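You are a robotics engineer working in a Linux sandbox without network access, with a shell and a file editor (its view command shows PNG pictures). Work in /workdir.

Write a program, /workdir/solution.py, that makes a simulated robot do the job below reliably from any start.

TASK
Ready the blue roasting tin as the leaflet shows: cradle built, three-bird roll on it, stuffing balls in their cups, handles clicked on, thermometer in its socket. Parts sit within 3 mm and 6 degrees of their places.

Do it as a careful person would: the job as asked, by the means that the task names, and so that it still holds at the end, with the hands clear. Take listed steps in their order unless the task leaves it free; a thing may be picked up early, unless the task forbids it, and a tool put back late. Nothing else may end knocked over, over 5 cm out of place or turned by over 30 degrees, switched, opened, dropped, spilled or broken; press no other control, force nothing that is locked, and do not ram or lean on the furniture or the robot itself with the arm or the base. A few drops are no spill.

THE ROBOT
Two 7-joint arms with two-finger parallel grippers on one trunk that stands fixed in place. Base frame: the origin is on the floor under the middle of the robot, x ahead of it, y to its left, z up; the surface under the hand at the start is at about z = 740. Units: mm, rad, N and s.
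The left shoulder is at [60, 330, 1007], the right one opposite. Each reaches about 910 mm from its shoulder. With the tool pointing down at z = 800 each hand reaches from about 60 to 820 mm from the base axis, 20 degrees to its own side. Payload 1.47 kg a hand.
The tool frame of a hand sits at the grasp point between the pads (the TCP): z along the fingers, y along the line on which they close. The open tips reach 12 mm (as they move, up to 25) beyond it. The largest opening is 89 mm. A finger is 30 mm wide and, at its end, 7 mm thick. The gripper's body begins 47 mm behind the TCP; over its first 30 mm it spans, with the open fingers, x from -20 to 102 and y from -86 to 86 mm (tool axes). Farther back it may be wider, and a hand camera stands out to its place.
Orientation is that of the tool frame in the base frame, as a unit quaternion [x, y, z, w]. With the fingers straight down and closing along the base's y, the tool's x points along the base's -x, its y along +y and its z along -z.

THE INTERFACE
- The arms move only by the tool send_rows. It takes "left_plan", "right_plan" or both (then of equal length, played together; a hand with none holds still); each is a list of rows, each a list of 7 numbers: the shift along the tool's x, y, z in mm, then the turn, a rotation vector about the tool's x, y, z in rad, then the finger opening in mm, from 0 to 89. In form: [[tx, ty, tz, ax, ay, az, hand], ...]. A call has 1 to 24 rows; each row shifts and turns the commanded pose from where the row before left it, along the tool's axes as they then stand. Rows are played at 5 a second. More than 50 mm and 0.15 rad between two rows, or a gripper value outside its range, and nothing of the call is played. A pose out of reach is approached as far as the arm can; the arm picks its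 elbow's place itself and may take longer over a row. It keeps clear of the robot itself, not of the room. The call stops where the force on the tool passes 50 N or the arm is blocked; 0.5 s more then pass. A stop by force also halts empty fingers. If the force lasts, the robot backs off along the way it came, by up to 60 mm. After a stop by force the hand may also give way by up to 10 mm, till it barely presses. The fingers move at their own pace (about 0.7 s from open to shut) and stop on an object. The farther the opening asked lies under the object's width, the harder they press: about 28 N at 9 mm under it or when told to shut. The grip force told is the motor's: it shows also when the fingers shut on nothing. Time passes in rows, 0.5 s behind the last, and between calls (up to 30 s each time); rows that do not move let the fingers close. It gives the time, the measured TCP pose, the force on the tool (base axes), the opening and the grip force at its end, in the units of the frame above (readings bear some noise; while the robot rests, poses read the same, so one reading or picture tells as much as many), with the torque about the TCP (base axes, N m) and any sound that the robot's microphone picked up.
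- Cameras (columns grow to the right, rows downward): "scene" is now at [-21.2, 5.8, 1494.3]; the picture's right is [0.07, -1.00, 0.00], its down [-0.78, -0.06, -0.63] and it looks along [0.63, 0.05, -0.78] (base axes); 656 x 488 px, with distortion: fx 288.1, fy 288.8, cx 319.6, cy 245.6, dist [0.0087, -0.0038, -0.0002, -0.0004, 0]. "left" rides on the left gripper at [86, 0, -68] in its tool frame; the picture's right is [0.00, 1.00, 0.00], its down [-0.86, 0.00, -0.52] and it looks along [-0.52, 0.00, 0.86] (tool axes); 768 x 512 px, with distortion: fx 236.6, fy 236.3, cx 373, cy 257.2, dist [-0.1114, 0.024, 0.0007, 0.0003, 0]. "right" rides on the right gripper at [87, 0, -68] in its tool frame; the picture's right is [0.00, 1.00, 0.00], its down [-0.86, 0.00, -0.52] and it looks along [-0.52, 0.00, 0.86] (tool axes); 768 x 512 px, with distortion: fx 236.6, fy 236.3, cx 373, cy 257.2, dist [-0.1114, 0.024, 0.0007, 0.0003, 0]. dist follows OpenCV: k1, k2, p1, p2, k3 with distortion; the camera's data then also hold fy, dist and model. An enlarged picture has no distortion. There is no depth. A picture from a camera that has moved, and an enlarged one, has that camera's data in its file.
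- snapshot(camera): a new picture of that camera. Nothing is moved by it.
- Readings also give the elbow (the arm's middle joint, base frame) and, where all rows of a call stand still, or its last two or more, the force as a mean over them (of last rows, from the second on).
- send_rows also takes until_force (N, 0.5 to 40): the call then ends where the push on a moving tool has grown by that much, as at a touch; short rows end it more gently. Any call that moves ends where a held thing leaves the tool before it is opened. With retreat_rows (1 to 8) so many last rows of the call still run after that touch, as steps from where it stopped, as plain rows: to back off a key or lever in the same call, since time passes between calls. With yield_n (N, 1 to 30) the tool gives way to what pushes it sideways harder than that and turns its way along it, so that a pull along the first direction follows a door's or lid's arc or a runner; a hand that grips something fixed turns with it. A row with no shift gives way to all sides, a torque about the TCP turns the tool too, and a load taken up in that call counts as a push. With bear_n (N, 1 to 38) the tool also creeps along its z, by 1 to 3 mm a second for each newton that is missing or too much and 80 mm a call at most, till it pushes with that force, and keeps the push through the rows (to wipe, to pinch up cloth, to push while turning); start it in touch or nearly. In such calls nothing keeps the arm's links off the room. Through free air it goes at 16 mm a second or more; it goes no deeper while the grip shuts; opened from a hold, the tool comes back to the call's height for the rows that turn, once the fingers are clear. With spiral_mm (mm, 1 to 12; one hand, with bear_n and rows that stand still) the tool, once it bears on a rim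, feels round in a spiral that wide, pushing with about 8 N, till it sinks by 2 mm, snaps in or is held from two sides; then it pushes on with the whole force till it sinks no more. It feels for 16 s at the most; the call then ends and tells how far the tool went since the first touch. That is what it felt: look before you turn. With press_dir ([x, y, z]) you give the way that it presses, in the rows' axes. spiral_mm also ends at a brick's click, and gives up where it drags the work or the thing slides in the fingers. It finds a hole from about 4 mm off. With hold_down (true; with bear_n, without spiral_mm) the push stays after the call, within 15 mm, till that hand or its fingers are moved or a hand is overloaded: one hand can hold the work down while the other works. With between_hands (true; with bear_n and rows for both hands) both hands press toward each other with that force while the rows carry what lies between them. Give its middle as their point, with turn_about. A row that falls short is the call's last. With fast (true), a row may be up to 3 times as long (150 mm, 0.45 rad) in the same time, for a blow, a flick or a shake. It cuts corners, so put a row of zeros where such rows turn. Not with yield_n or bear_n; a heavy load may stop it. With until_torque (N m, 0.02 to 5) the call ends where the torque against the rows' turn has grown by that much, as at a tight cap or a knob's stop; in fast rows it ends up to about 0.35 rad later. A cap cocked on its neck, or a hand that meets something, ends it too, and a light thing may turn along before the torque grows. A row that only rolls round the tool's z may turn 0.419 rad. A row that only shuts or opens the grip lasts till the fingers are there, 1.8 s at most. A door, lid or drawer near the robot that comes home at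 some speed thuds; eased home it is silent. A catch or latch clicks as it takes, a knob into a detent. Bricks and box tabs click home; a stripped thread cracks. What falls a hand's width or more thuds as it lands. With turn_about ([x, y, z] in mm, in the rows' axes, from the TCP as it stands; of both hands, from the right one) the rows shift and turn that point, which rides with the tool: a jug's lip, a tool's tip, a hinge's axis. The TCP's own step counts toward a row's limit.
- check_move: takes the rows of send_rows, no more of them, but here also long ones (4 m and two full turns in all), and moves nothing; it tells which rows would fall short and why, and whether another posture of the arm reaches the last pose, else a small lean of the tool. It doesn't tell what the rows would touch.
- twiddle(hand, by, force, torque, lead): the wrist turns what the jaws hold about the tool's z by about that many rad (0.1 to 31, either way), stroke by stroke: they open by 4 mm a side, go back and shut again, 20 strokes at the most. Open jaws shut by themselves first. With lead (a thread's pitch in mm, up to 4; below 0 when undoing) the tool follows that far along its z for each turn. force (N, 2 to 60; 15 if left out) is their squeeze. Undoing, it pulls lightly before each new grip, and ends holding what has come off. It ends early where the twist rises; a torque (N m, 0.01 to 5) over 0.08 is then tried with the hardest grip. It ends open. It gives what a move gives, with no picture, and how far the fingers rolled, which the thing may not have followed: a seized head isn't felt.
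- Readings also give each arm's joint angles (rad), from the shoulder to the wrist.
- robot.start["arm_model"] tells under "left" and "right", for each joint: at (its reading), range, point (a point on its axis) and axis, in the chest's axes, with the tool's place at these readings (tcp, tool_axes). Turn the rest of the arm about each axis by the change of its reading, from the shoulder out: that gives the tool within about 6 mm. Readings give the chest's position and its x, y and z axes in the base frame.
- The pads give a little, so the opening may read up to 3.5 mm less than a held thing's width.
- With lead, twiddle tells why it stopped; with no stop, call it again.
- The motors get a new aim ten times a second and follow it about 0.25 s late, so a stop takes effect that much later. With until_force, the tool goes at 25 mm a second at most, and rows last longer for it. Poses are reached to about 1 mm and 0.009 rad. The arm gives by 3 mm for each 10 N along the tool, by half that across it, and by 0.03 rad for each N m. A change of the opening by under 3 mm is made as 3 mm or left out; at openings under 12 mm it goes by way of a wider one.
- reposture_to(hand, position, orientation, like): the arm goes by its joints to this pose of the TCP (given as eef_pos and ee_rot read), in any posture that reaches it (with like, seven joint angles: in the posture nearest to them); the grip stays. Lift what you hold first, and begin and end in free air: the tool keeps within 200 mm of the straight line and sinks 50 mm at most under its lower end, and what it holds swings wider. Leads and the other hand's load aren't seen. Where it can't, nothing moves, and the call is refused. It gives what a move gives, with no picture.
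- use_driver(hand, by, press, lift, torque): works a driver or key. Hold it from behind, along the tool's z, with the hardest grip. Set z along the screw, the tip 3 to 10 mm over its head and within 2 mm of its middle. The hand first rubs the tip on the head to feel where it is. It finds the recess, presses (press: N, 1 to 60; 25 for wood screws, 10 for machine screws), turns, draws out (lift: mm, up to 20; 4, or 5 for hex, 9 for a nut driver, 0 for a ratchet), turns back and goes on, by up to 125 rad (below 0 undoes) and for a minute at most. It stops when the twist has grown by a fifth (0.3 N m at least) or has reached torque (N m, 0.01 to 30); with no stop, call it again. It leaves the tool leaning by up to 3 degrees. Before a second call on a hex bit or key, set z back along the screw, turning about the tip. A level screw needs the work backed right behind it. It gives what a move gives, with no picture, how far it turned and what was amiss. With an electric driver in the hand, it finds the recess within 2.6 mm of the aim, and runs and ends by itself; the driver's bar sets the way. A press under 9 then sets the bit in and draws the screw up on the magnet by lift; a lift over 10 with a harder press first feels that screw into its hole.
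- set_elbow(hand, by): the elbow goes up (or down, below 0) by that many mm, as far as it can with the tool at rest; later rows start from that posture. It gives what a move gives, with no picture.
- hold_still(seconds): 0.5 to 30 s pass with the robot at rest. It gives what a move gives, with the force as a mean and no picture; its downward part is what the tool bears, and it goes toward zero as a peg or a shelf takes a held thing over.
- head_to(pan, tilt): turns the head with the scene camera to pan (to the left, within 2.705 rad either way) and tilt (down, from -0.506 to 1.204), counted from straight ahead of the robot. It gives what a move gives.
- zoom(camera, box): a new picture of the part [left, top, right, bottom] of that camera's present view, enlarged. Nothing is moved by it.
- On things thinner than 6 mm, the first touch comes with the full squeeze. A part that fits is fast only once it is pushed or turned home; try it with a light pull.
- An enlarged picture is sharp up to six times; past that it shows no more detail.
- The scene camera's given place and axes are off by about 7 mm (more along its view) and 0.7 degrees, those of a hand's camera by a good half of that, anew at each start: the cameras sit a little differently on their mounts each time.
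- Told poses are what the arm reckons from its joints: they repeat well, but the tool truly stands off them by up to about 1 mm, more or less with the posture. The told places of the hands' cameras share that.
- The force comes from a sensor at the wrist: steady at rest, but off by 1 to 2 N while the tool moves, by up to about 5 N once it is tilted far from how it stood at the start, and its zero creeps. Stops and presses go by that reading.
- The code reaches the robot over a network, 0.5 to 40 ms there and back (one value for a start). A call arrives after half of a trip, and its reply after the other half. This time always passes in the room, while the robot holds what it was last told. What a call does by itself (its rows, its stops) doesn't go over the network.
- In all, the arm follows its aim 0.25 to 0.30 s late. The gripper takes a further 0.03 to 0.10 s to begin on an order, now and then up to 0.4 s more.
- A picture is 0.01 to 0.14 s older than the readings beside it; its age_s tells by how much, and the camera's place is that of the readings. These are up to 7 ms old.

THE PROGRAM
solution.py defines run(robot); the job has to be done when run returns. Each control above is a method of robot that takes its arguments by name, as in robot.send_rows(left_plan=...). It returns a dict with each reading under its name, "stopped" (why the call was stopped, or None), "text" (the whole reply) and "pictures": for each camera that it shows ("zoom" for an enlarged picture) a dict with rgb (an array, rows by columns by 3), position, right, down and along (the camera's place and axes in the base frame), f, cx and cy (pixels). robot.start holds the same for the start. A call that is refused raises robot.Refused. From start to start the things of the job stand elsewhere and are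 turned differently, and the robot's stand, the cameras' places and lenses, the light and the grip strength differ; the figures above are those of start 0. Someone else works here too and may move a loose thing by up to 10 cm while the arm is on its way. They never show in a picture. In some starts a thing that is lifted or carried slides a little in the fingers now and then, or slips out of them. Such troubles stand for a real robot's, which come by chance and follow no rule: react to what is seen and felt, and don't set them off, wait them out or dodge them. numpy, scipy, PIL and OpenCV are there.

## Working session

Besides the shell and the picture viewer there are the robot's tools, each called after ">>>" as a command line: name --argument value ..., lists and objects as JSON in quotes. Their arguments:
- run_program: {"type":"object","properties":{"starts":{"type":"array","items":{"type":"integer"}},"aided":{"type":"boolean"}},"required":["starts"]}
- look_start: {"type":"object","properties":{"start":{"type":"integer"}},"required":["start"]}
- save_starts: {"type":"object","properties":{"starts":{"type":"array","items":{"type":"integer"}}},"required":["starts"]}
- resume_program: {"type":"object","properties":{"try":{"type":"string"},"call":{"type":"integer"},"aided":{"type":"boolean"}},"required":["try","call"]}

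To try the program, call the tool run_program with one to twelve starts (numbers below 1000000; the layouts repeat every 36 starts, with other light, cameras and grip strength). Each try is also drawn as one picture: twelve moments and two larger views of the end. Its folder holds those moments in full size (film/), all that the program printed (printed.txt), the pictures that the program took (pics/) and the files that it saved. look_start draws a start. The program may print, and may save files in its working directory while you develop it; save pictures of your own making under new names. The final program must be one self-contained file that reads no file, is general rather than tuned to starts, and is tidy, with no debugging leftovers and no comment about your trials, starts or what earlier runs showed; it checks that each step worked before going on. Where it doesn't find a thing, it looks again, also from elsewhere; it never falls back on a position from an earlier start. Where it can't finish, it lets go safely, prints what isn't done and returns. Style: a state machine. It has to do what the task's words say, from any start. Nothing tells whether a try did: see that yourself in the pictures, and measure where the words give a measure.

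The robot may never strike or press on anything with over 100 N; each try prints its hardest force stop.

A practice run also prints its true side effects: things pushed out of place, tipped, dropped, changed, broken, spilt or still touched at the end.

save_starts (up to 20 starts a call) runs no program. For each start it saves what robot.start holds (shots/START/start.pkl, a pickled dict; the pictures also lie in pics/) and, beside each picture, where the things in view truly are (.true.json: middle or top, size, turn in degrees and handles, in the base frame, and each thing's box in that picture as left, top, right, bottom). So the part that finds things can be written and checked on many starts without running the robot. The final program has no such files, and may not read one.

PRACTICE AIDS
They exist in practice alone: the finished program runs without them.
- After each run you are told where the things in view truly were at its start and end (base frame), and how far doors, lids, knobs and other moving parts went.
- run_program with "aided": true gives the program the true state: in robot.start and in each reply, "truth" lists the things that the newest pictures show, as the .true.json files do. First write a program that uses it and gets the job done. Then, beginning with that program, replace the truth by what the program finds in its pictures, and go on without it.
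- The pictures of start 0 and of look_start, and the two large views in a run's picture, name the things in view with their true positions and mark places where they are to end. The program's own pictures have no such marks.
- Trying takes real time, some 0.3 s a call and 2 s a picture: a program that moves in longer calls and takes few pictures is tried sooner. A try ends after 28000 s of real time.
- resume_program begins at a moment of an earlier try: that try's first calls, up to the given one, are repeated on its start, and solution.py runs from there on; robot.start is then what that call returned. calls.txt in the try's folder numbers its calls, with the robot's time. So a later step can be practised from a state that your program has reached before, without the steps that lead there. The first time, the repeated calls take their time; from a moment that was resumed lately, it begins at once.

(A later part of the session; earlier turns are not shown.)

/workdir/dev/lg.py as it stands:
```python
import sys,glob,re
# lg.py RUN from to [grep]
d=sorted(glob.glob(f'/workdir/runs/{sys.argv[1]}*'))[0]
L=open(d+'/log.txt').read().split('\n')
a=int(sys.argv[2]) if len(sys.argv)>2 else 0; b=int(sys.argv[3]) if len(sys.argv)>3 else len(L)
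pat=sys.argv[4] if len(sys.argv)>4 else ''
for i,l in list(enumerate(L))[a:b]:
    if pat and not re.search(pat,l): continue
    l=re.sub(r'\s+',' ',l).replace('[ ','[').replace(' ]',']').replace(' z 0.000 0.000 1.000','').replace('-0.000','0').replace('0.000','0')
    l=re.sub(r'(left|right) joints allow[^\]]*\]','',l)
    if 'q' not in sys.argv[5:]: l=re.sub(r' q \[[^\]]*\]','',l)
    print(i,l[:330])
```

>>> run_program --starts '[3,4,7,10,12,13,14,15,8,9]'

```text
start 3: the program ran to its end; ended at 1141 s after 697 calls; force stops 0; side effects: none; picture: runs/030_start3/film.png
truly, at the start (base frame, mm): blue roasting tin middle [519.0, 159.0, 758.0], turned 1.0 degrees; cradle frame middle [422.0, 404.0, 791.0], turned -70.0 degrees; cradle frame middle [438.0, 359.0, 791.0], turned -70.0 degrees; cradle rod middle [595.0, 500.0, 759.0], turned -95.0 degrees; cradle rod middle [627.0, 498.0, 759.0], turned -95.0 degrees; cradle rod middle [659.0, 495.0, 759.0], turned -95.0 degrees; cradle rod middle [691.0, 492.0, 759.0], turned -95.0 degrees; cradle rod middle [723.0, 490.0, 759.0], turned -95.0 degrees; three-bird roll middle [629.0, -140.0, 772.0], turned -90.0 degrees; stuffing ball middle [715.0, -37.0, 755.0], turned 151.0 degrees; stuffing ball middle [504.0, -198.0, 759.0], turned -146.0 degrees; stuffing ball middle [366.0, -83.0, 755.0], turned 26.0 degrees; stuffing ball middle [429.0, -112.0, 755.0], turned -11.0 degrees; stuffing ball middle [618.0, 12.0, 755.0], turned 107.0 degrees; stuffing ball middle [373.0, -9.0, 755.0], turned -86.0 degrees; stuffing ball middle [792.0, -113.0, 755.0], turned -23.0 degrees
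truly, at the end (base frame, mm): blue roasting tin middle [519.0, 159.0, 758.0], turned 1.0 degrees; cradle frame middle [614.0, 161.0, 787.0], turned -179.0 degrees; cradle frame middle [424.0, 158.0, 787.0], turned -179.0 degrees; cradle rod middle [518.0, 201.0, 786.0], turned 1.0 degrees; cradle rod middle [518.0, 117.0, 786.0], turned -179.0 degrees; cradle rod middle [518.0, 181.0, 780.0], turned -179.0 degrees; cradle rod middle [519.0, 158.0, 770.0], turned -179.0 degrees; cradle rod middle [518.0, 137.0, 780.0], turned -179.0 degrees; three-bird roll middle [519.0, 159.0, 803.0], turned 1.0 degrees; stuffing ball middle [484.0, 244.0, 759.0], turned -149.0 degrees; stuffing ball middle [553.0, 74.0, 759.0], turned 169.0 degrees; stuffing ball middle [486.0, 74.0, 759.0], turned -4.0 degrees; stuffing ball middle [549.0, 247.0, 759.0], turned 80.0 degrees; stuffing ball middle [619.0, 75.0, 759.0], turned 108.0 degrees; stuffing ball middle [616.0, 247.0, 759.0], turned 50.0 degrees; stuffing ball middle [419.0, 243.0, 759.0], turned -10.0 degrees
slid roll [ 0.1  0.   1.8 -0.  -1.   0. ]

start 4: the program ran to its end; ended at 1178 s after 709 calls; force stops 0; side effects: none; picture: runs/030_start4/film.png
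truly, at the start (base frame, mm): blue roasting tin middle [565.0, 60.0, 758.0], turned -90.0 degrees; cradle frame middle [457.0, 315.0, 791.0], turned -81.0 degrees; cradle frame middle [465.0, 268.0, 791.0], turned -81.0 degrees; cradle rod middle [614.0, 342.0, 759.0], turned -91.0 degrees; cradle rod middle [646.0, 341.0, 759.0], turned -91.0 degrees; cradle rod middle [678.0, 340.0, 759.0], turned -91.0 degrees; cradle rod middle [710.0, 339.0, 759.0], turned -91.0 degrees; cradle rod middle [742.0, 339.0, 759.0], turned -91.0 degrees; three-bird roll middle [629.0, -240.0, 772.0], turned -90.0 degrees; stuffing ball middle [810.0, -200.0, 755.0], turned -102.0 degrees; stuffing ball middle [557.0, -267.0, 759.0], turned 166.0 degrees; stuffing ball middle [755.0, -225.0, 755.0], turned 174.0 degrees; stuffing ball middle [304.0, -179.0, 755.0], turned -61.0 degrees; stuffing ball middle [364.0, -35.0, 755.0], turned -128.0 degrees; stuffing ball middle [332.0, -279.0, 755.0], turned 176.0 degrees; stuffing ball middle [470.0, -338.0, 760.0], turned -66.0 degrees
truly, at the end (base frame, mm): blue roasting tin middle [565.0, 60.0, 758.0], turned -90.0 degrees; cradle frame middle [565.0, -35.0, 787.0], turned -90.0 degrees; cradle frame middle [566.0, 155.0, 787.0], turned -90.0 degrees; cradle rod middle [565.0, 61.0, 770.0], turned 89.0 degrees; cradle rod middle [587.0, 61.0, 780.0], turned 90.0 degrees; cradle rod middle [543.0, 61.0, 780.0], turned 90.0 degrees; cradle rod middle [608.0, 60.0, 786.0], turned 90.0 degrees; cradle rod middle [524.0, 60.0, 786.0], turned 90.0 degrees; three-bird roll middle [565.0, 59.0, 803.0], turned -90.0 degrees; stuffing ball middle [480.0, 160.0, 759.0], turned -117.0 degrees; stuffing ball middle [650.0, 26.0, 759.0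], turned 166.0 degrees; stuffing ball middle [651.0, 93.0, 759.0], turned 158.0 degrees; stuffing ball middle [479.0, 28.0, 759.0], turned -91.0 degrees; stuffing ball middle [651.0, -39.0, 759.0], turned -174.0 degrees; stuffing ball middle [480.0, 92.0, 759.0], turned 40.0 degrees; stuffing ball middle [479.0, -39.0, 759.0], turned 32.0 degrees
setback in CHECK the ball doesn't sit right

start 7: the program ran to its end; ended at 3617 s after 1314 calls; force stops 0; side effects: roast roll broken; picture: runs/030_start7/film.png
truly, at the start (base frame, mm): blue roasting tin middle [546.0, 175.0, 758.0], turned -2.0 degrees; cradle frame middle [548.0, 472.0, 791.0], turned -91.0 degrees; cradle frame middle [547.0, 424.0, 791.0], turned -91.0 degrees; cradle rod middle [655.0, 512.0, 759.0], turned -90.0 degrees; cradle rod middle [687.0, 512.0, 759.0], turned -90.0 degrees; cradle rod middle [719.0, 512.0, 759.0], turned -90.0 degrees; cradle rod middle [751.0, 512.0, 759.0], turned -90.0 degrees; cradle rod middle [783.0, 512.0, 759.0], turned -90.0 degrees; three-bird roll middle [679.0, -90.0, 772.0], turned -90.0 degrees; stuffing ball middle [776.0, 34.0, 755.0], turned -5.0 degrees; stuffing ball middle [594.0, -65.0, 759.0], turned 101.0 degrees; stuffing ball middle [384.0, -97.0, 755.0], turned -47.0 degrees; stuffing ball middle [345.0, -158.0, 755.0], turned -84.0 degrees; stuffing ball middle [787.0, -64.0, 755.0], turned -175.0 degrees; stuffing ball middle [825.0, -150.0, 755.0], turned -67.0 degrees; stuffing ball middle [437.0, -36.0, 755.0], turned -128.0 degrees
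truly, at the end (base frame, mm): blue roasting tin middle [546.0, 175.0, 758.0], turned -2.0 degrees; cradle frame middle [452.0, 178.0, 787.0], turned 178.0 degrees; cradle frame middle [642.0, 173.0, 787.0], turned 178.0 degrees; cradle rod middle [545.0, 175.0, 770.0], turned 178.0 degrees; cradle rod middle [545.0, 154.0, 780.0], turned 178.0 degrees; cradle rod middle [544.0, 198.0, 780.0], turned 178.0 degrees; cradle rod middle [544.0, 133.0, 786.0], turned 178.0 degrees; cradle rod middle [547.0, 217.0, 786.0], turned 178.0 degrees; three-bird roll middle [543.0, 176.0, 802.0], turned -2.0 degrees; stuffing ball middle [776.0, 34.0, 755.0], turned -5.0 degrees; stuffing ball middle [594.0, -65.0, 759.0], turned 101.0 degrees; stuffing ball middle [384.0, -97.0, 755.0], turned -47.0 degrees; stuffing ball middle [345.0, -158.0, 755.0], turned -84.0 degrees; stuffing ball middle [787.0, -64.0, 755.0], turned -175.0 degrees; stuffing ball middle [825.0, -150.0, 755.0], turned -67.0 degrees; stuffing ball middle [437.0, -36.0, 755.0], turned -128.0 degrees
slid rod [ 2.9 -0.   1.8 -0.  -2.2  0. ]
slid roll [ 0.   0.   1.8  0.  -1.   0. ]
slid roll [-1.2 -0.  -0.5  0.  -4.6  0. ]
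setback in CHECK the roll doesn't sit right
slid roll [-0.4  0.   5.8 -0.  -7.3  0. ]
setback in CARRY the arm was stopped on its way
LOST roll [545. 175. 873.] 311
setback in CHOOSE a rod is not in sight
setback in CHOOSE a rod is not in sight
setback in CHOOSE a rod is not in sight
setback in CHOOSE a rod is not in sight
Stopped because a rod is not in sight. Not in place: 2 x rod, 1 x roll, 8 x ball, 2 x handle, 1 x thermometer

start 10: the program ran to its end; ended at 1553 s after 886 calls; force stops 0; side effects: none; picture: runs/030_start10/film.png
truly, at the start (base frame, mm): blue roasting tin middle [522.0, 85.0, 758.0], turned -169.0 degrees; cradle frame middle [432.0, 334.0, 791.0], turned -74.0 degrees; cradle frame middle [445.0, 288.0, 791.0], turned -74.0 degrees; cradle rod middle [610.0, 412.0, 759.0], turned -96.0 degrees; cradle rod middle [642.0, 409.0, 759.0], turned -96.0 degrees; cradle rod middle [674.0, 406.0, 759.0], turned -96.0 degrees; cradle rod middle [705.0, 403.0, 759.0], turned -96.0 degrees; cradle rod middle [737.0, 399.0, 759.0], turned -96.0 degrees; three-bird roll middle [629.0, -190.0, 772.0], turned -90.0 degrees; stuffing ball middle [717.0, -99.0, 755.0], turned -134.0 degrees; stuffing ball middle [410.0, -96.0, 755.0], turned -72.0 degrees; stuffing ball middle [361.0, -186.0, 755.0], turned 60.0 degrees; stuffing ball middle [366.0, -275.0, 755.0], turned -18.0 degrees; stuffing ball middle [549.0, -142.0, 759.0], turned 121.0 degrees; stuffing ball middle [718.0, -187.0, 755.0], turned 77.0 degrees; stuffing ball middle [815.0, -113.0, 755.0], turned -34.0 degrees
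truly, at the end (base frame, mm): blue roasting tin middle [522.0, 85.0, 758.0], turned -169.0 degrees; cradle frame middle [429.0, 67.0, 787.0], turned -169.0 degrees; cradle frame middle [616.0, 103.0, 787.0], turned -169.0 degrees; cradle rod middle [521.0, 84.0, 770.0], turned -169.0 degrees; cradle rod middle [514.0, 126.0, 786.0], turned -170.0 degrees; cradle rod middle [526.0, 63.0, 780.0], turned -169.0 degrees; cradle rod middle [518.0, 107.0, 780.0], turned -169.0 degrees; cradle rod middle [529.0, 44.0, 786.0], turned -169.0 degrees; three-bird roll middle [522.0, 85.0, 803.0], turned -169.0 degrees; stuffing ball middle [441.0, -18.0, 759.0], turned -38.0 degrees; stuffing ball middle [506.0, -5.0, 759.0], turned -107.0 degrees; stuffing ball middle [539.0, 176.0, 759.0], turned 40.0 degrees; stuffing ball middle [473.0, 164.0, 759.0], turned 67.0 degrees; stuffing ball middle [604.0, 189.0, 759.0], turned 86.0 degrees; stuffing ball middle [635.0, 19.0, 759.0], turned 178.0 degrees; stuffing ball middle [409.0, 152.0, 759.0], turned 139.0 degrees
setback in CARRY the arm was stopped on its way
LOST rod [610. 317. 875.] 162
setback in GRASP the fingers missed the rod
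setback in LIFT the rod didn't come up
LOST rod [636. 384. 818.] 312
setback in GRASP the fingers missed the rod
setback in LIFT the rod didn't come up
LOST rod [612. 315. 815.] 369
setback in GRASP the fingers missed the rod
slid roll [ 0. -0.  4.  0.  0.  0.]
slid handle [ 1.   0.   4.2  0.   1.5 -0. ]
slid handle [ 0.2  0.   1.1  0.   1.1 -0. ]
slid thermometer [ 3.3 -0.   2.8 -0.  -0.3 -0. ]

start 12: the program ran to its end; ended at 1303 s after 686 calls; force stops 0; side effects: none; picture: runs/030_start12/film.png
truly, at the start (base frame, mm): blue roasting tin middle [565.0, 60.0, 758.0], turned -90.0 degrees; cradle frame middle [499.0, 305.0, 791.0], turned -76.0 degrees; cradle frame middle [510.0, 259.0, 791.0], turned -76.0 degrees; cradle rod middle [608.0, 389.0, 759.0], turned -98.0 degrees; cradle rod middle [640.0, 385.0, 759.0], turned -98.0 degrees; cradle rod middle [672.0, 380.0, 759.0], turned -98.0 degrees; cradle rod middle [703.0, 376.0, 759.0], turned -98.0 degrees; cradle rod middle [735.0, 371.0, 759.0], turned -98.0 degrees; three-bird roll middle [629.0, -240.0, 772.0], turned -90.0 degrees; stuffing ball middle [736.0, -144.0, 755.0], turned 82.0 degrees; stuffing ball middle [732.0, -214.0, 755.0], turned 58.0 degrees; stuffing ball middle [482.0, -314.0, 759.0], turned 108.0 degrees; stuffing ball middle [338.0, -50.0, 755.0], turned 91.0 degrees; stuffing ball middle [380.0, -370.0, 755.0], turned 115.0 degrees; stuffing ball middle [343.0, -142.0, 755.0], turned 49.0 degrees; stuffing ball middle [470.0, -219.0, 760.0], turned -32.0 degrees
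truly, at the end (base frame, mm): blue roasting tin middle [565.0, 60.0, 758.0], turned -90.0 degrees; cradle frame middle [565.0, 155.0, 787.0], turned -90.0 degrees; cradle frame middle [564.0, -35.0, 787.0], turned -90.0 degrees; cradle rod middle [523.0, 61.0, 786.0], turned 89.0 degrees; cradle rod middle [607.0, 60.0, 786.0], turned 89.0 degrees; cradle rod middle [565.0, 60.0, 770.0], turned 90.0 degrees; cradle rod middle [587.0, 60.0, 780.0], turned 90.0 degrees; cradle rod middle [543.0, 61.0, 780.0], turned 90.0 degrees; three-bird roll middle [565.0, 60.0, 803.0], turned -90.0 degrees; stuffing ball middle [649.0, 93.0, 759.0], turned 98.0 degrees; stuffing ball middle [652.0, 27.0, 759.0], turned 43.0 degrees; stuffing ball middle [651.0, -38.0, 759.0], turned 108.0 degrees; stuffing ball middle [650.0, 159.0, 759.0], turned 150.0 degrees; stuffing ball middle [479.0, 93.0, 759.0], turned 115.0 degrees; stuffing ball middle [480.0, -38.0, 759.0], turned 19.0 degrees; stuffing ball middle [479.0, 159.0, 759.0], turned -34.0 degrees
slid roll [ 0.3 -0.   0.6 -0.  -0.8 -0. ]
setback in CHOOSE the thermometer can't be brought to its place
setback in CHOOSE the thermometer can't be brought to its place
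setback in CHOOSE the thermometer can't be brought to its place
setback in CHOOSE the thermometer can't be brought to its place
setback in CHOOSE the thermometer can't be brought to its place
setback in CHOOSE the thermometer can't be brought to its place
Stopped because the thermometer can't be brought to its place. Not in place: 1 x thermometer

start 13: the program ran to its end; ended at 1223 s after 778 calls; force stops 0; side effects: none; picture: runs/030_start13/film.png
truly, at the start (base frame, mm): blue roasting tin middle [565.0, 60.0, 758.0], turned -90.0 degrees; cradle frame middle [458.0, 300.0, 791.0], turned -83.0 degrees; cradle frame middle [463.0, 253.0, 791.0], turned -83.0 degrees; cradle rod middle [616.0, 357.0, 759.0], turned -86.0 degrees; cradle rod middle [648.0, 360.0, 759.0], turned -86.0 degrees; cradle rod middle [680.0, 362.0, 759.0], turned -86.0 degrees; cradle rod middle [712.0, 365.0, 759.0], turned -86.0 degrees; cradle rod middle [744.0, 367.0, 759.0], turned -86.0 degrees; three-bird roll middle [629.0, -240.0, 772.0], turned -90.0 degrees; stuffing ball middle [337.0, 23.0, 755.0], turned -23.0 degrees; stuffing ball middle [331.0, -167.0, 755.0], turned -143.0 degrees; stuffing ball middle [764.0, -179.0, 755.0], turned -116.0 degrees; stuffing ball middle [321.0, -324.0, 755.0], turned -126.0 degrees; stuffing ball middle [513.0, -319.0, 759.0], turned -97.0 degrees; stuffing ball middle [405.0, -7.0, 755.0], turned 62.0 degrees; stuffing ball middle [719.0, -269.0, 755.0], turned -25.0 degrees
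truly, at the end (base frame, mm): blue roasting tin middle [565.0, 60.0, 758.0], turned -90.0 degrees; cradle frame middle [565.0, -35.0, 787.0], turned -90.0 degrees; cradle frame middle [565.0, 155.0, 787.0], turned -90.0 degrees; cradle rod middle [565.0, 60.0, 770.0], turned -90.0 degrees; cradle rod middle [587.0, 60.0, 780.0], turned -90.0 degrees; cradle rod middle [543.0, 60.0, 780.0], turned -90.0 degrees; cradle rod middle [607.0, 61.0, 786.0], turned -90.0 degrees; cradle rod middle [523.0, 60.0, 786.0], turned -89.0 degrees; three-bird roll middle [565.0, 60.0, 803.0], turned -90.0 degrees; stuffing ball middle [479.0, 26.0, 759.0], turned 22.0 degrees; stuffing ball middle [480.0, -39.0, 759.0], turned -165.0 degrees; stuffing ball middle [649.0, 94.0, 759.0], turned -131.0 degrees; stuffing ball middle [480.0, 159.0, 759.0], turned 46.0 degrees; stuffing ball middle [650.0, -38.0, 759.0], turned -105.0 degrees; stuffing ball middle [650.0, 159.0, 759.0], turned 108.0 degrees; stuffing ball middle [651.0, 27.0, 759.0], turned -25.0 degrees
slid rod [ 2.4  0.   1.2  0.  -2.6 -0. ]
slid rod [-1.9  0.  -3.4 -0.   1.8  0. ]
slid rod [-0.8  0.  -2.4 -0.   0.9  0. ]
slid roll [ 0.2 -0.   2.2 -0.  -0.1 -0. ]
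setback in CHECK the ball doesn't sit right
setback in CHECK the ball doesn't sit right
setback in CHECK the thermometer doesn't sit right

start 14: the program ran to its end; ended at 1292 s after 780 calls; force stops 0; side effects: none; picture: runs/030_start14/film.png
truly, at the start (base frame, mm): blue roasting tin middle [615.0, 60.0, 758.0], turned -90.0 degrees; cradle frame middle [558.0, 309.0, 791.0], turned -89.0 degrees; cradle frame middle [559.0, 261.0, 791.0], turned -89.0 degrees; cradle rod middle [659.0, 336.0, 759.0], turned -89.0 degrees; cradle rod middle [691.0, 337.0, 759.0], turned -89.0 degrees; cradle rod middle [723.0, 337.0, 759.0], turned -89.0 degrees; cradle rod middle [755.0, 338.0, 759.0], turned -89.0 degrees; cradle rod middle [787.0, 338.0, 759.0], turned -89.0 degrees; three-bird roll middle [679.0, -240.0, 772.0], turned -90.0 degrees; stuffing ball middle [535.0, -143.0, 759.0], turned -129.0 degrees; stuffing ball middle [354.0, -267.0, 755.0], turned -70.0 degrees; stuffing ball middle [350.0, -40.0, 755.0], turned -55.0 degrees; stuffing ball middle [411.0, -117.0, 755.0], turned 7.0 degrees; stuffing ball middle [414.0, 102.0, 755.0], turned 24.0 degrees; stuffing ball middle [435.0, -254.0, 755.0], turned -151.0 degrees; stuffing ball middle [615.0, -326.0, 759.0], turned 88.0 degrees
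truly, at the end (base frame, mm): blue roasting tin middle [615.0, 60.0, 758.0], turned -90.0 degrees; cradle frame middle [615.0, -35.0, 787.0], turned -90.0 degrees; cradle frame middle [615.0, 155.0, 787.0], turned -90.0 degrees; cradle rod middle [616.0, 59.0, 770.0], turned 90.0 degrees; cradle rod middle [637.0, 61.0, 780.0], turned 90.0 degrees; cradle rod middle [593.0, 62.0, 780.0], turned 90.0 degrees; cradle rod middle [657.0, 61.0, 786.0], turned 90.0 degrees; cradle rod middle [574.0, 61.0, 786.0], turned 90.0 degrees; three-bird roll middle [615.0, 60.0, 803.0], turned -90.0 degrees; stuffing ball middle [528.0, 93.0, 759.0], turned 156.0 degrees; stuffing ball middle [530.0, -39.0, 759.0], turned -84.0 degrees; stuffing ball middle [700.0, 159.0, 759.0], turned -9.0 degrees; stuffing ball middle [702.0, -38.0, 759.0], turned -23.0 degrees; stuffing ball middle [700.0, 92.0, 759.0], turned 54.0 degrees; stuffing ball middle [528.0, 26.0, 759.0], turned -165.0 degrees; stuffing ball middle [700.0, 28.0, 759.0], turned 163.0 degrees
slid rod [ 1.7  0.   1.1 -0.  -1.   0. ]
setback in CHECK the rod doesn't sit right
slid rod [ 0.8 -0.  -0.8  0.  -0.4  0. ]
setback in CHECK the rod doesn't sit right
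setback in CHECK the rod doesn't sit right
setback in CHECK the ball doesn't sit right

start 15: the program ran to its end; ended at 1107 s after 685 calls; force stops 0; side effects: none; picture: runs/030_start15/film.png
truly, at the start (base frame, mm): blue roasting tin middle [565.0, 110.0, 758.0], turned -90.0 degrees; cradle frame middle [419.0, 368.0, 791.0], turned -87.0 degrees; cradle frame middle [422.0, 320.0, 791.0], turned -87.0 degrees; cradle rod middle [611.0, 389.0, 759.0], turned -92.0 degrees; cradle rod middle [643.0, 388.0, 759.0], turned -92.0 degrees; cradle rod middle [675.0, 387.0, 759.0], turned -92.0 degrees; cradle rod middle [707.0, 386.0, 759.0], turned -92.0 degrees; cradle rod middle [739.0, 385.0, 759.0], turned -92.0 degrees; three-bird roll middle [629.0, -190.0, 772.0], turned -90.0 degrees; stuffing ball middle [414.0, 125.0, 755.0], turned -110.0 degrees; stuffing ball middle [513.0, -99.0, 759.0], turned -82.0 degrees; stuffing ball middle [492.0, -267.0, 759.0], turned -5.0 degrees; stuffing ball middle [360.0, -186.0, 755.0], turned 137.0 degrees; stuffing ball middle [384.0, -11.0, 755.0], turned 30.0 degrees; stuffing ball middle [774.0, -144.0, 755.0], turned -53.0 degrees; stuffing ball middle [393.0, -119.0, 755.0], turned 93.0 degrees
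truly, at the end (base frame, mm): blue roasting tin middle [565.0, 110.0, 758.0], turned -90.0 degrees; cradle frame middle [565.0, 15.0, 787.0], turned -90.0 degrees; cradle frame middle [565.0, 205.0, 787.0], turned -90.0 degrees; cradle rod middle [566.0, 111.0, 770.0], turned 90.0 degrees; cradle rod middle [587.0, 112.0, 780.0], turned 90.0 degrees; cradle rod middle [543.0, 111.0, 780.0], turned 90.0 degrees; cradle rod middle [607.0, 112.0, 786.0], turned 90.0 degrees; cradle rod middle [523.0, 111.0, 786.0], turned 90.0 degrees; three-bird roll middle [565.0, 110.0, 803.0], turned -90.0 degrees; stuffing ball middle [650.0, 144.0, 759.0], turned -80.0 degrees; stuffing ball middle [649.0, 78.0, 759.0], turned -164.0 degrees; stuffing ball middle [479.0, 143.0, 759.0], turned -3.0 degrees; stuffing ball middle [479.0, 77.0, 759.0], turned 108.0 degrees; stuffing ball middle [650.0, 210.0, 759.0], turned 75.0 degrees; stuffing ball middle [478.0, 209.0, 759.0], turned -68.0 degrees; stuffing ball middle [650.0, 12.0, 759.0], turned 56.0 degrees
slid rod [ 0.7 -0.  -0.2  0.   0.1 -0. ]
slid rod [ 0.3 -0.  -0.2  0.   0.7 -0. ]
slid rod [ 0.3 -0.  -1.  -0.   0.2 -0. ]
slid thermometer [-1.   0.1  6.6  0.  -0.   0. ]

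start 8: the program ran to its end; ended at 1127 s after 679 calls; force stops 0; side effects: none; picture: runs/030_start8/film.png
truly, at the start (base frame, mm): blue roasting tin middle [615.0, 60.0, 758.0], turned -90.0 degrees; cradle frame middle [530.0, 301.0, 791.0], turned -86.0 degrees; cradle frame middle [534.0, 253.0, 791.0], turned -86.0 degrees; cradle rod middle [646.0, 387.0, 759.0], turned -79.0 degrees; cradle rod middle [678.0, 393.0, 759.0], turned -79.0 degrees; cradle rod middle [709.0, 399.0, 759.0], turned -79.0 degrees; cradle rod middle [741.0, 405.0, 759.0], turned -79.0 degrees; cradle rod middle [772.0, 411.0, 759.0], turned -79.0 degrees; three-bird roll middle [679.0, -240.0, 772.0], turned -90.0 degrees; stuffing ball middle [472.0, -202.0, 755.0], turned 134.0 degrees; stuffing ball middle [819.0, -177.0, 755.0], turned -91.0 degrees; stuffing ball middle [605.0, -318.0, 759.0], turned -26.0 degrees; stuffing ball middle [785.0, -127.0, 755.0], turned -171.0 degrees; stuffing ball middle [472.0, -142.0, 755.0], turned 50.0 degrees; stuffing ball middle [610.0, -184.0, 759.0], turned 138.0 degrees; stuffing ball middle [359.0, -144.0, 755.0], turned 31.0 degrees
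truly, at the end (base frame, mm): blue roasting tin middle [615.0, 60.0, 758.0], turned -90.0 degrees; cradle frame middle [614.0, -35.0, 787.0], turned -90.0 degrees; cradle frame middle [614.0, 155.0, 787.0], turned -90.0 degrees; cradle rod middle [657.0, 60.0, 786.0], turned 90.0 degrees; cradle rod middle [592.0, 61.0, 780.0], turned -90.0 degrees; cradle rod middle [636.0, 61.0, 780.0], turned -90.0 degrees; cradle rod middle [615.0, 62.0, 770.0], turned -90.0 degrees; cradle rod middle [572.0, 62.0, 786.0], turned -90.0 degrees; three-bird roll middle [614.0, 60.0, 803.0], turned -90.0 degrees; stuffing ball middle [700.0, 93.0, 759.0], turned 135.0 degrees; stuffing ball middle [529.0, 158.0, 759.0], turned -106.0 degrees; stuffing ball middle [529.0, 27.0, 759.0], turned -26.0 degrees; stuffing ball middle [530.0, 92.0, 759.0], turned 136.0 degrees; stuffing ball middle [701.0, -39.0, 759.0], turned 26.0 degrees; stuffing ball middle [700.0, 28.0, 759.0], turned 121.0 degrees; stuffing ball middle [702.0, 159.0, 759.0], turned 91.0 degrees
setback in CHECK the ball doesn't sit right

start 9: the program ran to its end; ended at 1276 s after 720 calls; force stops 0; side effects: none; picture: runs/030_start9/film.png
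truly, at the start (base frame, mm): blue roasting tin middle [488.0, 60.0, 758.0], turned 99.0 degrees; cradle frame middle [545.0, 309.0, 791.0], turned -90.0 degrees; cradle frame middle [545.0, 261.0, 791.0], turned -90.0 degrees; cradle rod middle [659.0, 340.0, 759.0], turned -94.0 degrees; cradle rod middle [691.0, 338.0, 759.0], turned -94.0 degrees; cradle rod middle [723.0, 335.0, 759.0], turned -94.0 degrees; cradle rod middle [755.0, 333.0, 759.0], turned -94.0 degrees; cradle rod middle [787.0, 331.0, 759.0], turned -94.0 degrees; three-bird roll middle [679.0, -240.0, 772.0], turned -90.0 degrees; stuffing ball middle [723.0, 30.0, 755.0], turned -119.0 degrees; stuffing ball middle [661.0, 34.0, 755.0], turned 154.0 degrees; stuffing ball middle [379.0, -206.0, 755.0], turned 24.0 degrees; stuffing ball middle [774.0, -290.0, 755.0], turned 18.0 degrees; stuffing ball middle [559.0, -275.0, 759.0], turned 9.0 degrees; stuffing ball middle [720.0, -86.0, 755.0], turned 5.0 degrees; stuffing ball middle [666.0, 110.0, 755.0], turned -24.0 degrees
truly, at the end (base frame, mm): blue roasting tin middle [488.0, 60.0, 758.0], turned 99.0 degrees; cradle frame middle [503.0, -34.0, 787.0], turned 99.0 degrees; cradle frame middle [474.0, 154.0, 787.0], turned -81.0 degrees; cradle rod middle [489.0, 62.0, 770.0], turned 99.0 degrees; cradle rod middle [510.0, 65.0, 780.0], turned 99.0 degrees; cradle rod middle [467.0, 57.0, 780.0], turned 99.0 degrees; cradle rod middle [530.0, 67.0, 786.0], turned 99.0 degrees; cradle rod middle [447.0, 55.0, 786.0], turned 99.0 degrees; three-bird roll middle [488.0, 64.0, 803.0], turned -81.0 degrees; stuffing ball middle [408.0, 14.0, 759.0], turned -80.0 degrees; stuffing ball middle [568.0, 106.0, 759.0], turned 142.0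 degrees; stuffing ball middle [578.0, 42.0, 759.0], turned 18.0 degrees; stuffing ball middle [419.0, -50.0, 759.0], turned 27.0 degrees; stuffing ball middle [588.0, -23.0, 759.0], turned 9.0 degrees; stuffing ball middle [399.0, 79.0, 759.0], turned -45.0 degrees; stuffing ball middle [556.0, 172.0, 759.0], turned 0.0 degrees
slid frame [ 1.2  0.   1.3 -0.   1.5 -0. ]
setback in SEAT the frame doesn't go down into its place
slid rod [-0.1  0.   0.1 -0.  -0.7 -0. ]
setback in AIM the handle isn't where it was
setback in CHOOSE the handle can't be brought to its place
setback in CHOOSE the handle can't be brought to its place
setback in CHOOSE the handle can't be brought to its place
setback in CHOOSE the handle can't be brought to its place
setback in CHOOSE the handle can't be brought to its place
Stopped because the handle can't be brought to its place. Not in place: 1 x handle, 1 x thermometer
```

```bash
cd /workdir; grep -a -n "roll" runs/030_start7/log.txt | grep -a "move\|SETBACK" | head; a=$(grep -a -n -m1 "^move .* roll" runs/030_start7/log.txt | cut -d: -f1); python3 dev/lg.py 030_start7 $a $((a+135)) | grep -av "play\|zoom\|checkpoint" | sed 's/ e \[[^]]*\]//; s/ M \[[^]]*\]//' | cut -c1-190
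```

```text
747:move left roll (675.7 -88.8 785.5 yaw -90.3 z 0.259 -0.001 -0.966) -> (546.1 174.7 817.1 yaw -1.5 z -0.000 -0.000 -1.000) True
757:  fit roll (679.0 -90.9 773.9 yaw 90.2 z -0.000 -0.016 1.000) moved [-2.14  0.29  1.63 -0.   -0.89  0.47] proof 0.6
758:  fit roll (679.2 -90.4 773.5 yaw 90.4 z 0.000 -0.024 1.000) moved [-1.56  0.08  1.16 -0.   -1.4   0.71] proof 0.6
763:  fit roll (678.8 -91.2 773.9 yaw 90.3 z -0.000 -0.016 1.000) moved [-0.3   0.19  0.   -0.    0.    0.15] proof 0.61
772:  fit squashed roll (678.4 -90.4 772.4 yaw -90.0 z -0.260 -0.003 0.965) moved [-0.61 -0.56 -1.14 -0.   -0.63 -0.02] proof 0.77
778:  fit squashed roll (678.3 -89.5 820.5 yaw -89.8 z -0.259 -0.020 0.966) moved [-0.24  0.   -1.8  -0.    0.98 -0.  ] proof 0.68
780:  fit squashed roll (678.3 -89.5 820.5 yaw -89.8 z -0.259 -0.020 0.966) moved [-0.25  0.   -1.81 -0.    0.98 -0.  ] proof 0.69
793:  fit squashed roll (543.3 174.3 852.4 yaw -1.5 z 0.070 -0.004 0.998) moved [-2.51 -0.    0.68 -0.    4.63 -0.  ] proof 0.65
795:  fit squashed roll (543.3 174.3 852.4 yaw -1.5 z 0.072 -0.004 0.997) moved [-2.54  0.    0.68 -0.    4.7  -0.  ] proof 0.64
806:  fit squashed roll (545.4 173.8 851.8 yaw -1.5 z -0.013 0.000 1.000) moved [-0.08  0.    0.   -0.    0.16 -0.  ] proof 0.65
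747 == AIM
749  l t 441.1 [615.7 39.21 879.27] F [-0.5 0.5 -0.7] gap 70.5 0.0 
751  l t 443.4 [613.87 -88.61 840.95] F [-0.7 0.4 -0.5] gap 70.5 0.1 
754  l t 445.3 [656.97 -88.81 852.75] F [-0.8 0.5 -0.7] gap 70.5 0.1 
756  fit roll (679.0 -90.9 773.9 yaw 90.2 z 0 -0.016 1.000) moved [-2.14 0.29 1.63 -0. -0.89 0.47] proof 0.6
757  fit roll (679.2 -90.4 773.5 yaw 90.4 z 0 -0.024 1.000) moved [-1.56 0.08 1.16 -0. -1.4 0.71] proof 0.6
758 == GRASP
760  l t 447.9 [666.47 -92.32 816.85] F [-0.6 0.4 -0.6] gap 70.5 0.2 
762  fit roll (678.8 -91.2 773.9 yaw 90.3 z 0 -0.016 1.000) moved [-0.3 0.19 0. -0. 0. 0.15] proof 0.61
764  l t 450.9 [675.07 -91.82 786.35] F [-0.5 0.4 -0.6] gap 70.5 0.0 
766  l t 451.9 [675.27 -91.52 787.25] F [-0.8 0.7 0.1] gap 47.2 7.0 
768  l t 453.2 [674.97 -91.62 786.65] F [-0.8 0.7 -0.3] gap 48.0 5.2 
769 held [-0.47 -0.6 -0.36 -0.28 0.22 -0.01]
771  fit squashed roll (678.4 -90.4 772.4 yaw -90.0 z -0.260 -0.003 0.965) moved [-0.61 -0.56 -1.14 -0. -0.63 -0.02] proof 0.77
772  in hand [-1.23 0.5 0.78 -0.28 0.85 0.01]
773 == LIFT
775  l t 455.1 [674.57 -91.02 836.35] F [-0.5 0.4 -4.7] gap 48.0 5.3 
777  fit squashed roll (678.3 -89.5 820.5 yaw -89.8 z -0.259 -0.020 0.966) moved [-0.24 0. -1.8 -0. 0.98 -0.] proof 0.68
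778  in hand [-1.21 0.51 2.58 -0.28 -0.13 0.01]
779  fit squashed roll (678.3 -89.5 820.5 yaw -89.8 z -0.259 -0.020 0.966) moved [-0.25 0. -1.81 -0. 0.98 -0.] proof 0.69
780  in hand [-1.21 0.51 2.6 -0.28 -0.13 0.01]
781  slid? [0.49 0.68 0.69]
782 SLID [0.03 0.01 1.82 0. -0.98 0.]
783 == CARRY
786  l t 459.8 [614.79 32.89 899.77] F [-0.6 0.5 -4.7] gap 47.6 5.0 
788  l t 463.8 [546.81 174.49 868.09] F [-0.5 0.5 -4.8] gap 47.6 5.1 
790  fit tin (546.1 174.9 739.7 yaw -1.5 z -0.001 0 1.000) moved [0.01 0.17 -0.29 -0.01 -0.05 0.01] proof 0.7
792  fit squashed roll (543.3 174.3 852.4 yaw -1.5 z 0.070 -0.004 0.998) moved [-2.51 -0. 0.68 -0. 4.63 -0.] proof 0.65
793  in hand [-2.61 0.51 1.94 -0.28 -4.76 0.02]
794  fit squashed roll (543.3 174.3 852.4 yaw -1.5 z 0.072 -0.004 0.997) moved [-2.54 0. 0.68 -0. 4.7 -0.] proof 0.64
795  in hand [-2.62 0.51 1.94 -0.28 -4.83 0.02]
796  slid? [0.55 0.65 0.64]
797 SLID [-1.19 -0. -0.53 0. -4.63 0.02]
798 == CARRY
801  l t 466.1 [547.66 174.3 867.78] F [-0.4 0.6 -4.7] gap 47.6 4.5 
803  fit tin (546.1 174.9 739.8 yaw -1.5 z 0 0.001 1.000) moved [0.01 0.18 -0.16 -0.03 -0.01 -0.02] proof 0.76
805  fit squashed roll (545.4 173.8 851.8 yaw -1.5 z -0.013 0 1.000) moved [-0.08 0. 0. -0. 0.16 -0.] proof 0.65
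806  in hand [-2.64 0.51 1.94 -0.28 -4.92 0.02]
807  fit squashed roll (544.3 173.9 853.2 yaw -1.5 z 0.036 -0.001 0.999) moved [-1.21 0. 1.36 -0. 2.92 -0.] proof 0.67
808  in hand [-3. 0.5 0.56 -0.28 -7.68 0.03]
809  slid? [0.65 0.65 0.67]
810 == SEAT
813  l t 468.3 [547.87 175.1 824.68] F [-0.6 0.5 -4.7] gap 47.6 5.0 
815  l t 469.3 [548.06 175. 825.08] F [-0.6 0.5 -4.7] gap 47.6 4.8 
817  l t 470.3 [547.96 175. 824.98] F [-0.6 0.4 -4.7] gap 47.6 4.9 
819  l t 471.2 [546.97 173.8 824.58] F [-0.4 0.6 -4.4] gap 47.6 4.7 
821  l t 472.2 [548.06 175.1 825.18] F [-0.3 0.4 -4.8] gap 47.6 5.1 
823  l t 475.2 [547.47 174.7 819.08] F [-0.3 0.6 -3.2] gap 47.6 4.8 stopped in row 12 (left hand): the force on the tool changed by as much as was asked; the 
824 seat height 0.94 error [-0.25 -0.02]
825 == RELEASE
828  l t 476.2 [547.47 174.7 819.28] F [-0.6 0.7 -0.5] gap 63.6 0.1 
830  l t 477.8 [544.67 174.5 843.98] F [-0.5 0.5 -0.6] gap 63.6 0.1 
832  l t 479.6 [540.97 174.7 888.78] F [-0.5 0.6 -0.7] gap 63.6 0.0 
833 == CHECK
836  l t 481.4 [539.77 129.7 888.48] F [-0.7 0.7 -0.6] gap 63.6 0.1 
838  fit tin (546.0 174.9 739.9 yaw -1.5 z 0 0.001 1.000) moved [-0.02 0.05 -0.07 -0.04 0.02 -0.01] proof 0.74
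839  fit roll (548.7 174.8 803.4 yaw -1.2) moved [2.61 0.03 0. 0. 0. 0.28] proof 0.55
840  fit roll (548.2 174.9 803.7 yaw -1.4 z 0.028 -0.001 1.000) moved [2.12 0.06 0.35 -0. 1.59 0.12] proof 0.56
841 placed roll [2.61 0.03 0. 0. 0. 0.28]
842 SETBACK the roll doesn't sit right
843 == RECOVER
846  l t 485.1 [539.36 129.2 928.68] F [-0.5 0.6 -0.8] gap 63.6 0.0 
847 == CHOOSE
849 move left roll (548.7 174.8 817.1 yaw -1.2 z 0 0 -1.000) -> (546.1 174.8 817.1 yaw -1.5 z 0 0 -1.000) True
850 == AIM
852  l t 486.8 [547.01 129.89 886.89] F [-0.5 0.5 -0.5] gap 70.5 0.0 
855  l t 488.7 [548.21 175.09 887.19] F [-0.7 0.4 -0.5] gap 70.5 0.1 
857  fit roll (548.1 174.9 802.0 yaw -1.1 z 0.014 0 1.000) moved [-0.59 0.11 -1.39 -0. 0.79 0.1] proof 0.59
858  fit roll (546.9 175.1 801.2 yaw -1.0 z 0.047 -0.001 0.999) moved [-1.77 0.28 -2.19 -0. 2.67 0.25] proof 0.59
859 == GRASP
861  l t 491.4 [548.12 174.8 847.49] F [-0.7 0.6 -0.6] gap 70.5 0.0 
863  fit roll (547.9 175.8 802.0 yaw -1.7 z 0.014 0 1.000) moved [-0.2 0.89 0. 0. 0. -0.57] proof 0.56
865  l t 494.4 [547.72 175.2 815.29] F [-0.6 0.8 -0.6] gap 70.5 0.0 
867  l t 495.8 [547.72 175. 816.09] F [-0.1 0.7 -0.3] gap 42.8 14.1 
869  l t 497.1 [547.82 175.1 816.09] F [-0.6 0.6 -0.4] gap 54.3 0.1 
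871  l t 498.6 [547.82 175.1 815.69] F [-0.6 0.7 -0.4] gap 58.8 1.7 
873  l t 500.8 [547.92 174.89 816.29] F [-0.8 0.5 -0.5] gap 42.4 0.0 stopped in row 1 (left hand): the held thing left the tool; the commanded pose is now the measured one 
875  l t 502.1 [547.82 175.59 815.49] F [-0.3 1.4 -0.5] gap 46.8 3.3 
876 held [0.46 0.65 -0.23 -0.33 0.13 -0.12]
878  fit squashed roll (548.6 175.6 800.6 yaw -1.1 z -0.013 0.002 1.000) moved [0.35 0.04 -1.24 0. -1.47 0.11] proof 0.62
879  in hand [0.47 -0.11 1.01 -0.33 1.6 -0.24]
880 == LIFT
```

```bash
cd /workdir && ls && wc -l src/*.py && ls tries 2>/dev/null | tail -30; cat /tmp/ft_frame.txt | tail -20; cat /tmp/ft_rest.txt | tail -30; ps aux | grep python | head
```

```text
build.py
dev
m1.png
m2.png
mont.py
pics
runs
shots
solution.py
src
start0
    82 src/10_geom.py
    47 src/15_dev.py
   128 src/20_shape.py
   128 src/25_parts.py
   160 src/27_kinds.py
   210 src/30_picture.py
   205 src/35_find.py
   148 src/40_arm.py
   181 src/50_hand.py
   257 src/60_world.py
   248 src/70_plan.py
   572 src/80_job.py
  2366 total
026_start0 1 frame 321s [([572.0, 268.0, 748.0], 0.53)]
026_start0 2 frame 369s [([576.0, 266.0, 764.0], 0.66), ([639.0, 316.0, 761.0], 0.32)]
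026_start10 1 frame 410s [([449.0, 286.0, 757.0], 0.56), ([653.0, 155.0, 752.0], 0.37), ([452.0, 279.0, 765.0], 0.37)]
026_start10 7 frame 214s []
026_start11 1 frame 228s [([607.0, 352.0, 748.0], 0.61), ([772.0, 425.0, 751.0], 0.29), ([774.0, 432.0, 749.0], 0.29)]
026_start11 2 frame 142s [([662.0, 217.0, 746.0], 0.63), ([845.0, 410.0, 741.0], 0.38)]
026_start12 1 frame 65s [([559.0, 21.0, 747.0], 0.6)]
026_start13 1 frame 62s []
026_start13 3 frame 67s [([463.0, 253.0, 748.0], 0.47)]
026_start14 1 frame 63s [([586.0, 123.0, 750.0], 0.71)]
026_start15 1 frame 62s [([439.0, 300.0, 758.0], 0.59)]
026_start2 1 frame 72s [([691.0, -187.0, 748.0], 0.33), ([691.0, -181.0, 747.0], 0.32), ([691.0, -192.0, 747.0], 0.32)]
026_start3 1 frame 68s [([419.0, 404.0, 748.0], 0.61), ([439.0, 271.0, 752.0], 0.27)]
026_start3 2 frame 67s [([425.0, 312.0, 742.0], 0.62)]
026_start4 1 frame 64s [([457.0, 316.0, 748.0], 0.56)]
026_start4 2 ERR IndexError('list index out of range')
026_start5 1 frame 71s [([492.0, 271.0, 747.0], 0.53)]
026_start5 2 frame 73s [([495.0, 270.0, 747.0], 0.59), ([551.0, 254.0, 750.0], 0.3)]
026_start7 1 frame 68s [([597.0, 246.0, 762.0], 0.75)]
026_start7 2 frame 65s [([502.0, 339.0, 743.0], 0.62), ([649.0, 468.0, 756.0], 0.44)]
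026_start11 3 rod 44s [([740.0, 445.0, 760.0], 0.61), ([676.0, 261.0, 744.0], 0.45), ([675.0, 289.0, 774.0], 0.34)]
026_start11 4 rod 192s [([729.0, 435.0, 760.0], 0.63)]
026_start11 5 rod 70s [([770.0, 442.0, 761.0], 0.63), ([770.0, 441.0, 753.0], 0.62), ([665.0, 396.0, 755.0], 0.49)]
026_start11 6 rod 119s [([772.0, 441.0, 755.0], 0.61), ([772.0, 441.0, 761.0], 0.61), ([772.0, 446.0, 762.0], 0.61)]
026_start11 7 rod 120s [([804.0, 443.0, 760.0], 0.58), ([677.0, 262.0, 744.0], 0.41)]
026_start11 8 rod 107s [([805.0, 442.0, 760.0], 0.57), ([677.0, 262.0, 744.0], 0.45)]
026_start11 9 rod 115s [([838.0, 442.0, 760.0], 0.58), ([845.0, 465.0, 745.0], 0.46), ([842.0, 454.0, 750.0], 0.46)]
026_start11 10 rod 107s [([840.0, 440.0, 762.0], 0.58), ([887.0, 248.0, 752.0], 0.5), ([840.0, 449.0, 758.0], 0.49)]
026_start13 4 rod 148s [([712.0, 364.0, 760.0], 0.56), ([710.0, 382.0, 757.0], 0.41), ([686.0, 181.0, 760.0], 0.27)]
026_start13 5 rod 105s [([747.0, 367.0, 761.0], 0.56)]
026_start13 6 rod 84s [([617.0, 359.0, 761.0], 0.51)]
026_start13 7 rod 50s [([619.0, 358.0, 761.0], 0.5)]
026_start13 8 ball 5s [([405.0, -7.0, 756.0], 1.0), ([332.0, -168.0, 755.0], 1.0), ([590.0, 5.0, 799.0], 0.65)]
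026_start13 9 ball 4s [([420.0, -147.0, 755.0], 1.0), ([569.0, 31.0, 790.0], 0.32)]
026_start13 11 handle 33s [([367.0, 143.0, 748.0], 0.87), ([367.0, 143.0, 755.0], 0.57)]
026_start3 8 ball 4s [([341.0, -88.0, 754.0], 1.0), ([416.0, -118.0, 779.0], 1.0)]
026_start3 9 ball 7s [([479.0, 172.0, 757.0], 0.65), ([583.0, 177.0, 805.0], 0.62), ([478.0, 156.0, 783.0], 0.6)]
026_start4 3 rod 34s []
026_start4 4 rod 68s [([600.0, 496.0, 775.0], 0.22)]
026_start4 10 ball 4s [([635.0, -52.0, 793.0], 0.57), ([704.0, -75.0, 756.0], 0.48), ([610.0, -34.0, 755.0], 0.45)]
026_start4 11 handle 2s []
026_start4 12 handle 27s [([200.0, 269.0, 757.0], 0.56), ([282.0, 253.0, 766.0], 0.29)]
026_start5 3 rod 69s [([704.0, 355.0, 760.0], 0.6), ([705.0, 338.0, 763.0], 0.37)]
026_start5 4 rod 59s [([631.0, 206.0, 775.0], 0.44), ([631.0, 203.0, 767.0], 0.37), ([657.0, 204.0, 770.0], 0.34)]
026_start5 5 rod 59s [([608.0, 360.0, 760.0], 0.55), ([608.0, 378.0, 746.0], 0.39)]
027_start9 1 handle 24s [([520.0, 231.0, 754.0], 0.59), ([529.0, 249.0, 761.0], 0.56), ([521.0, 227.0, 758.0], 0.52)]
agent     9491  0.0  0.0   4320  2688 ?        S    20:34   0:00 grep python
```

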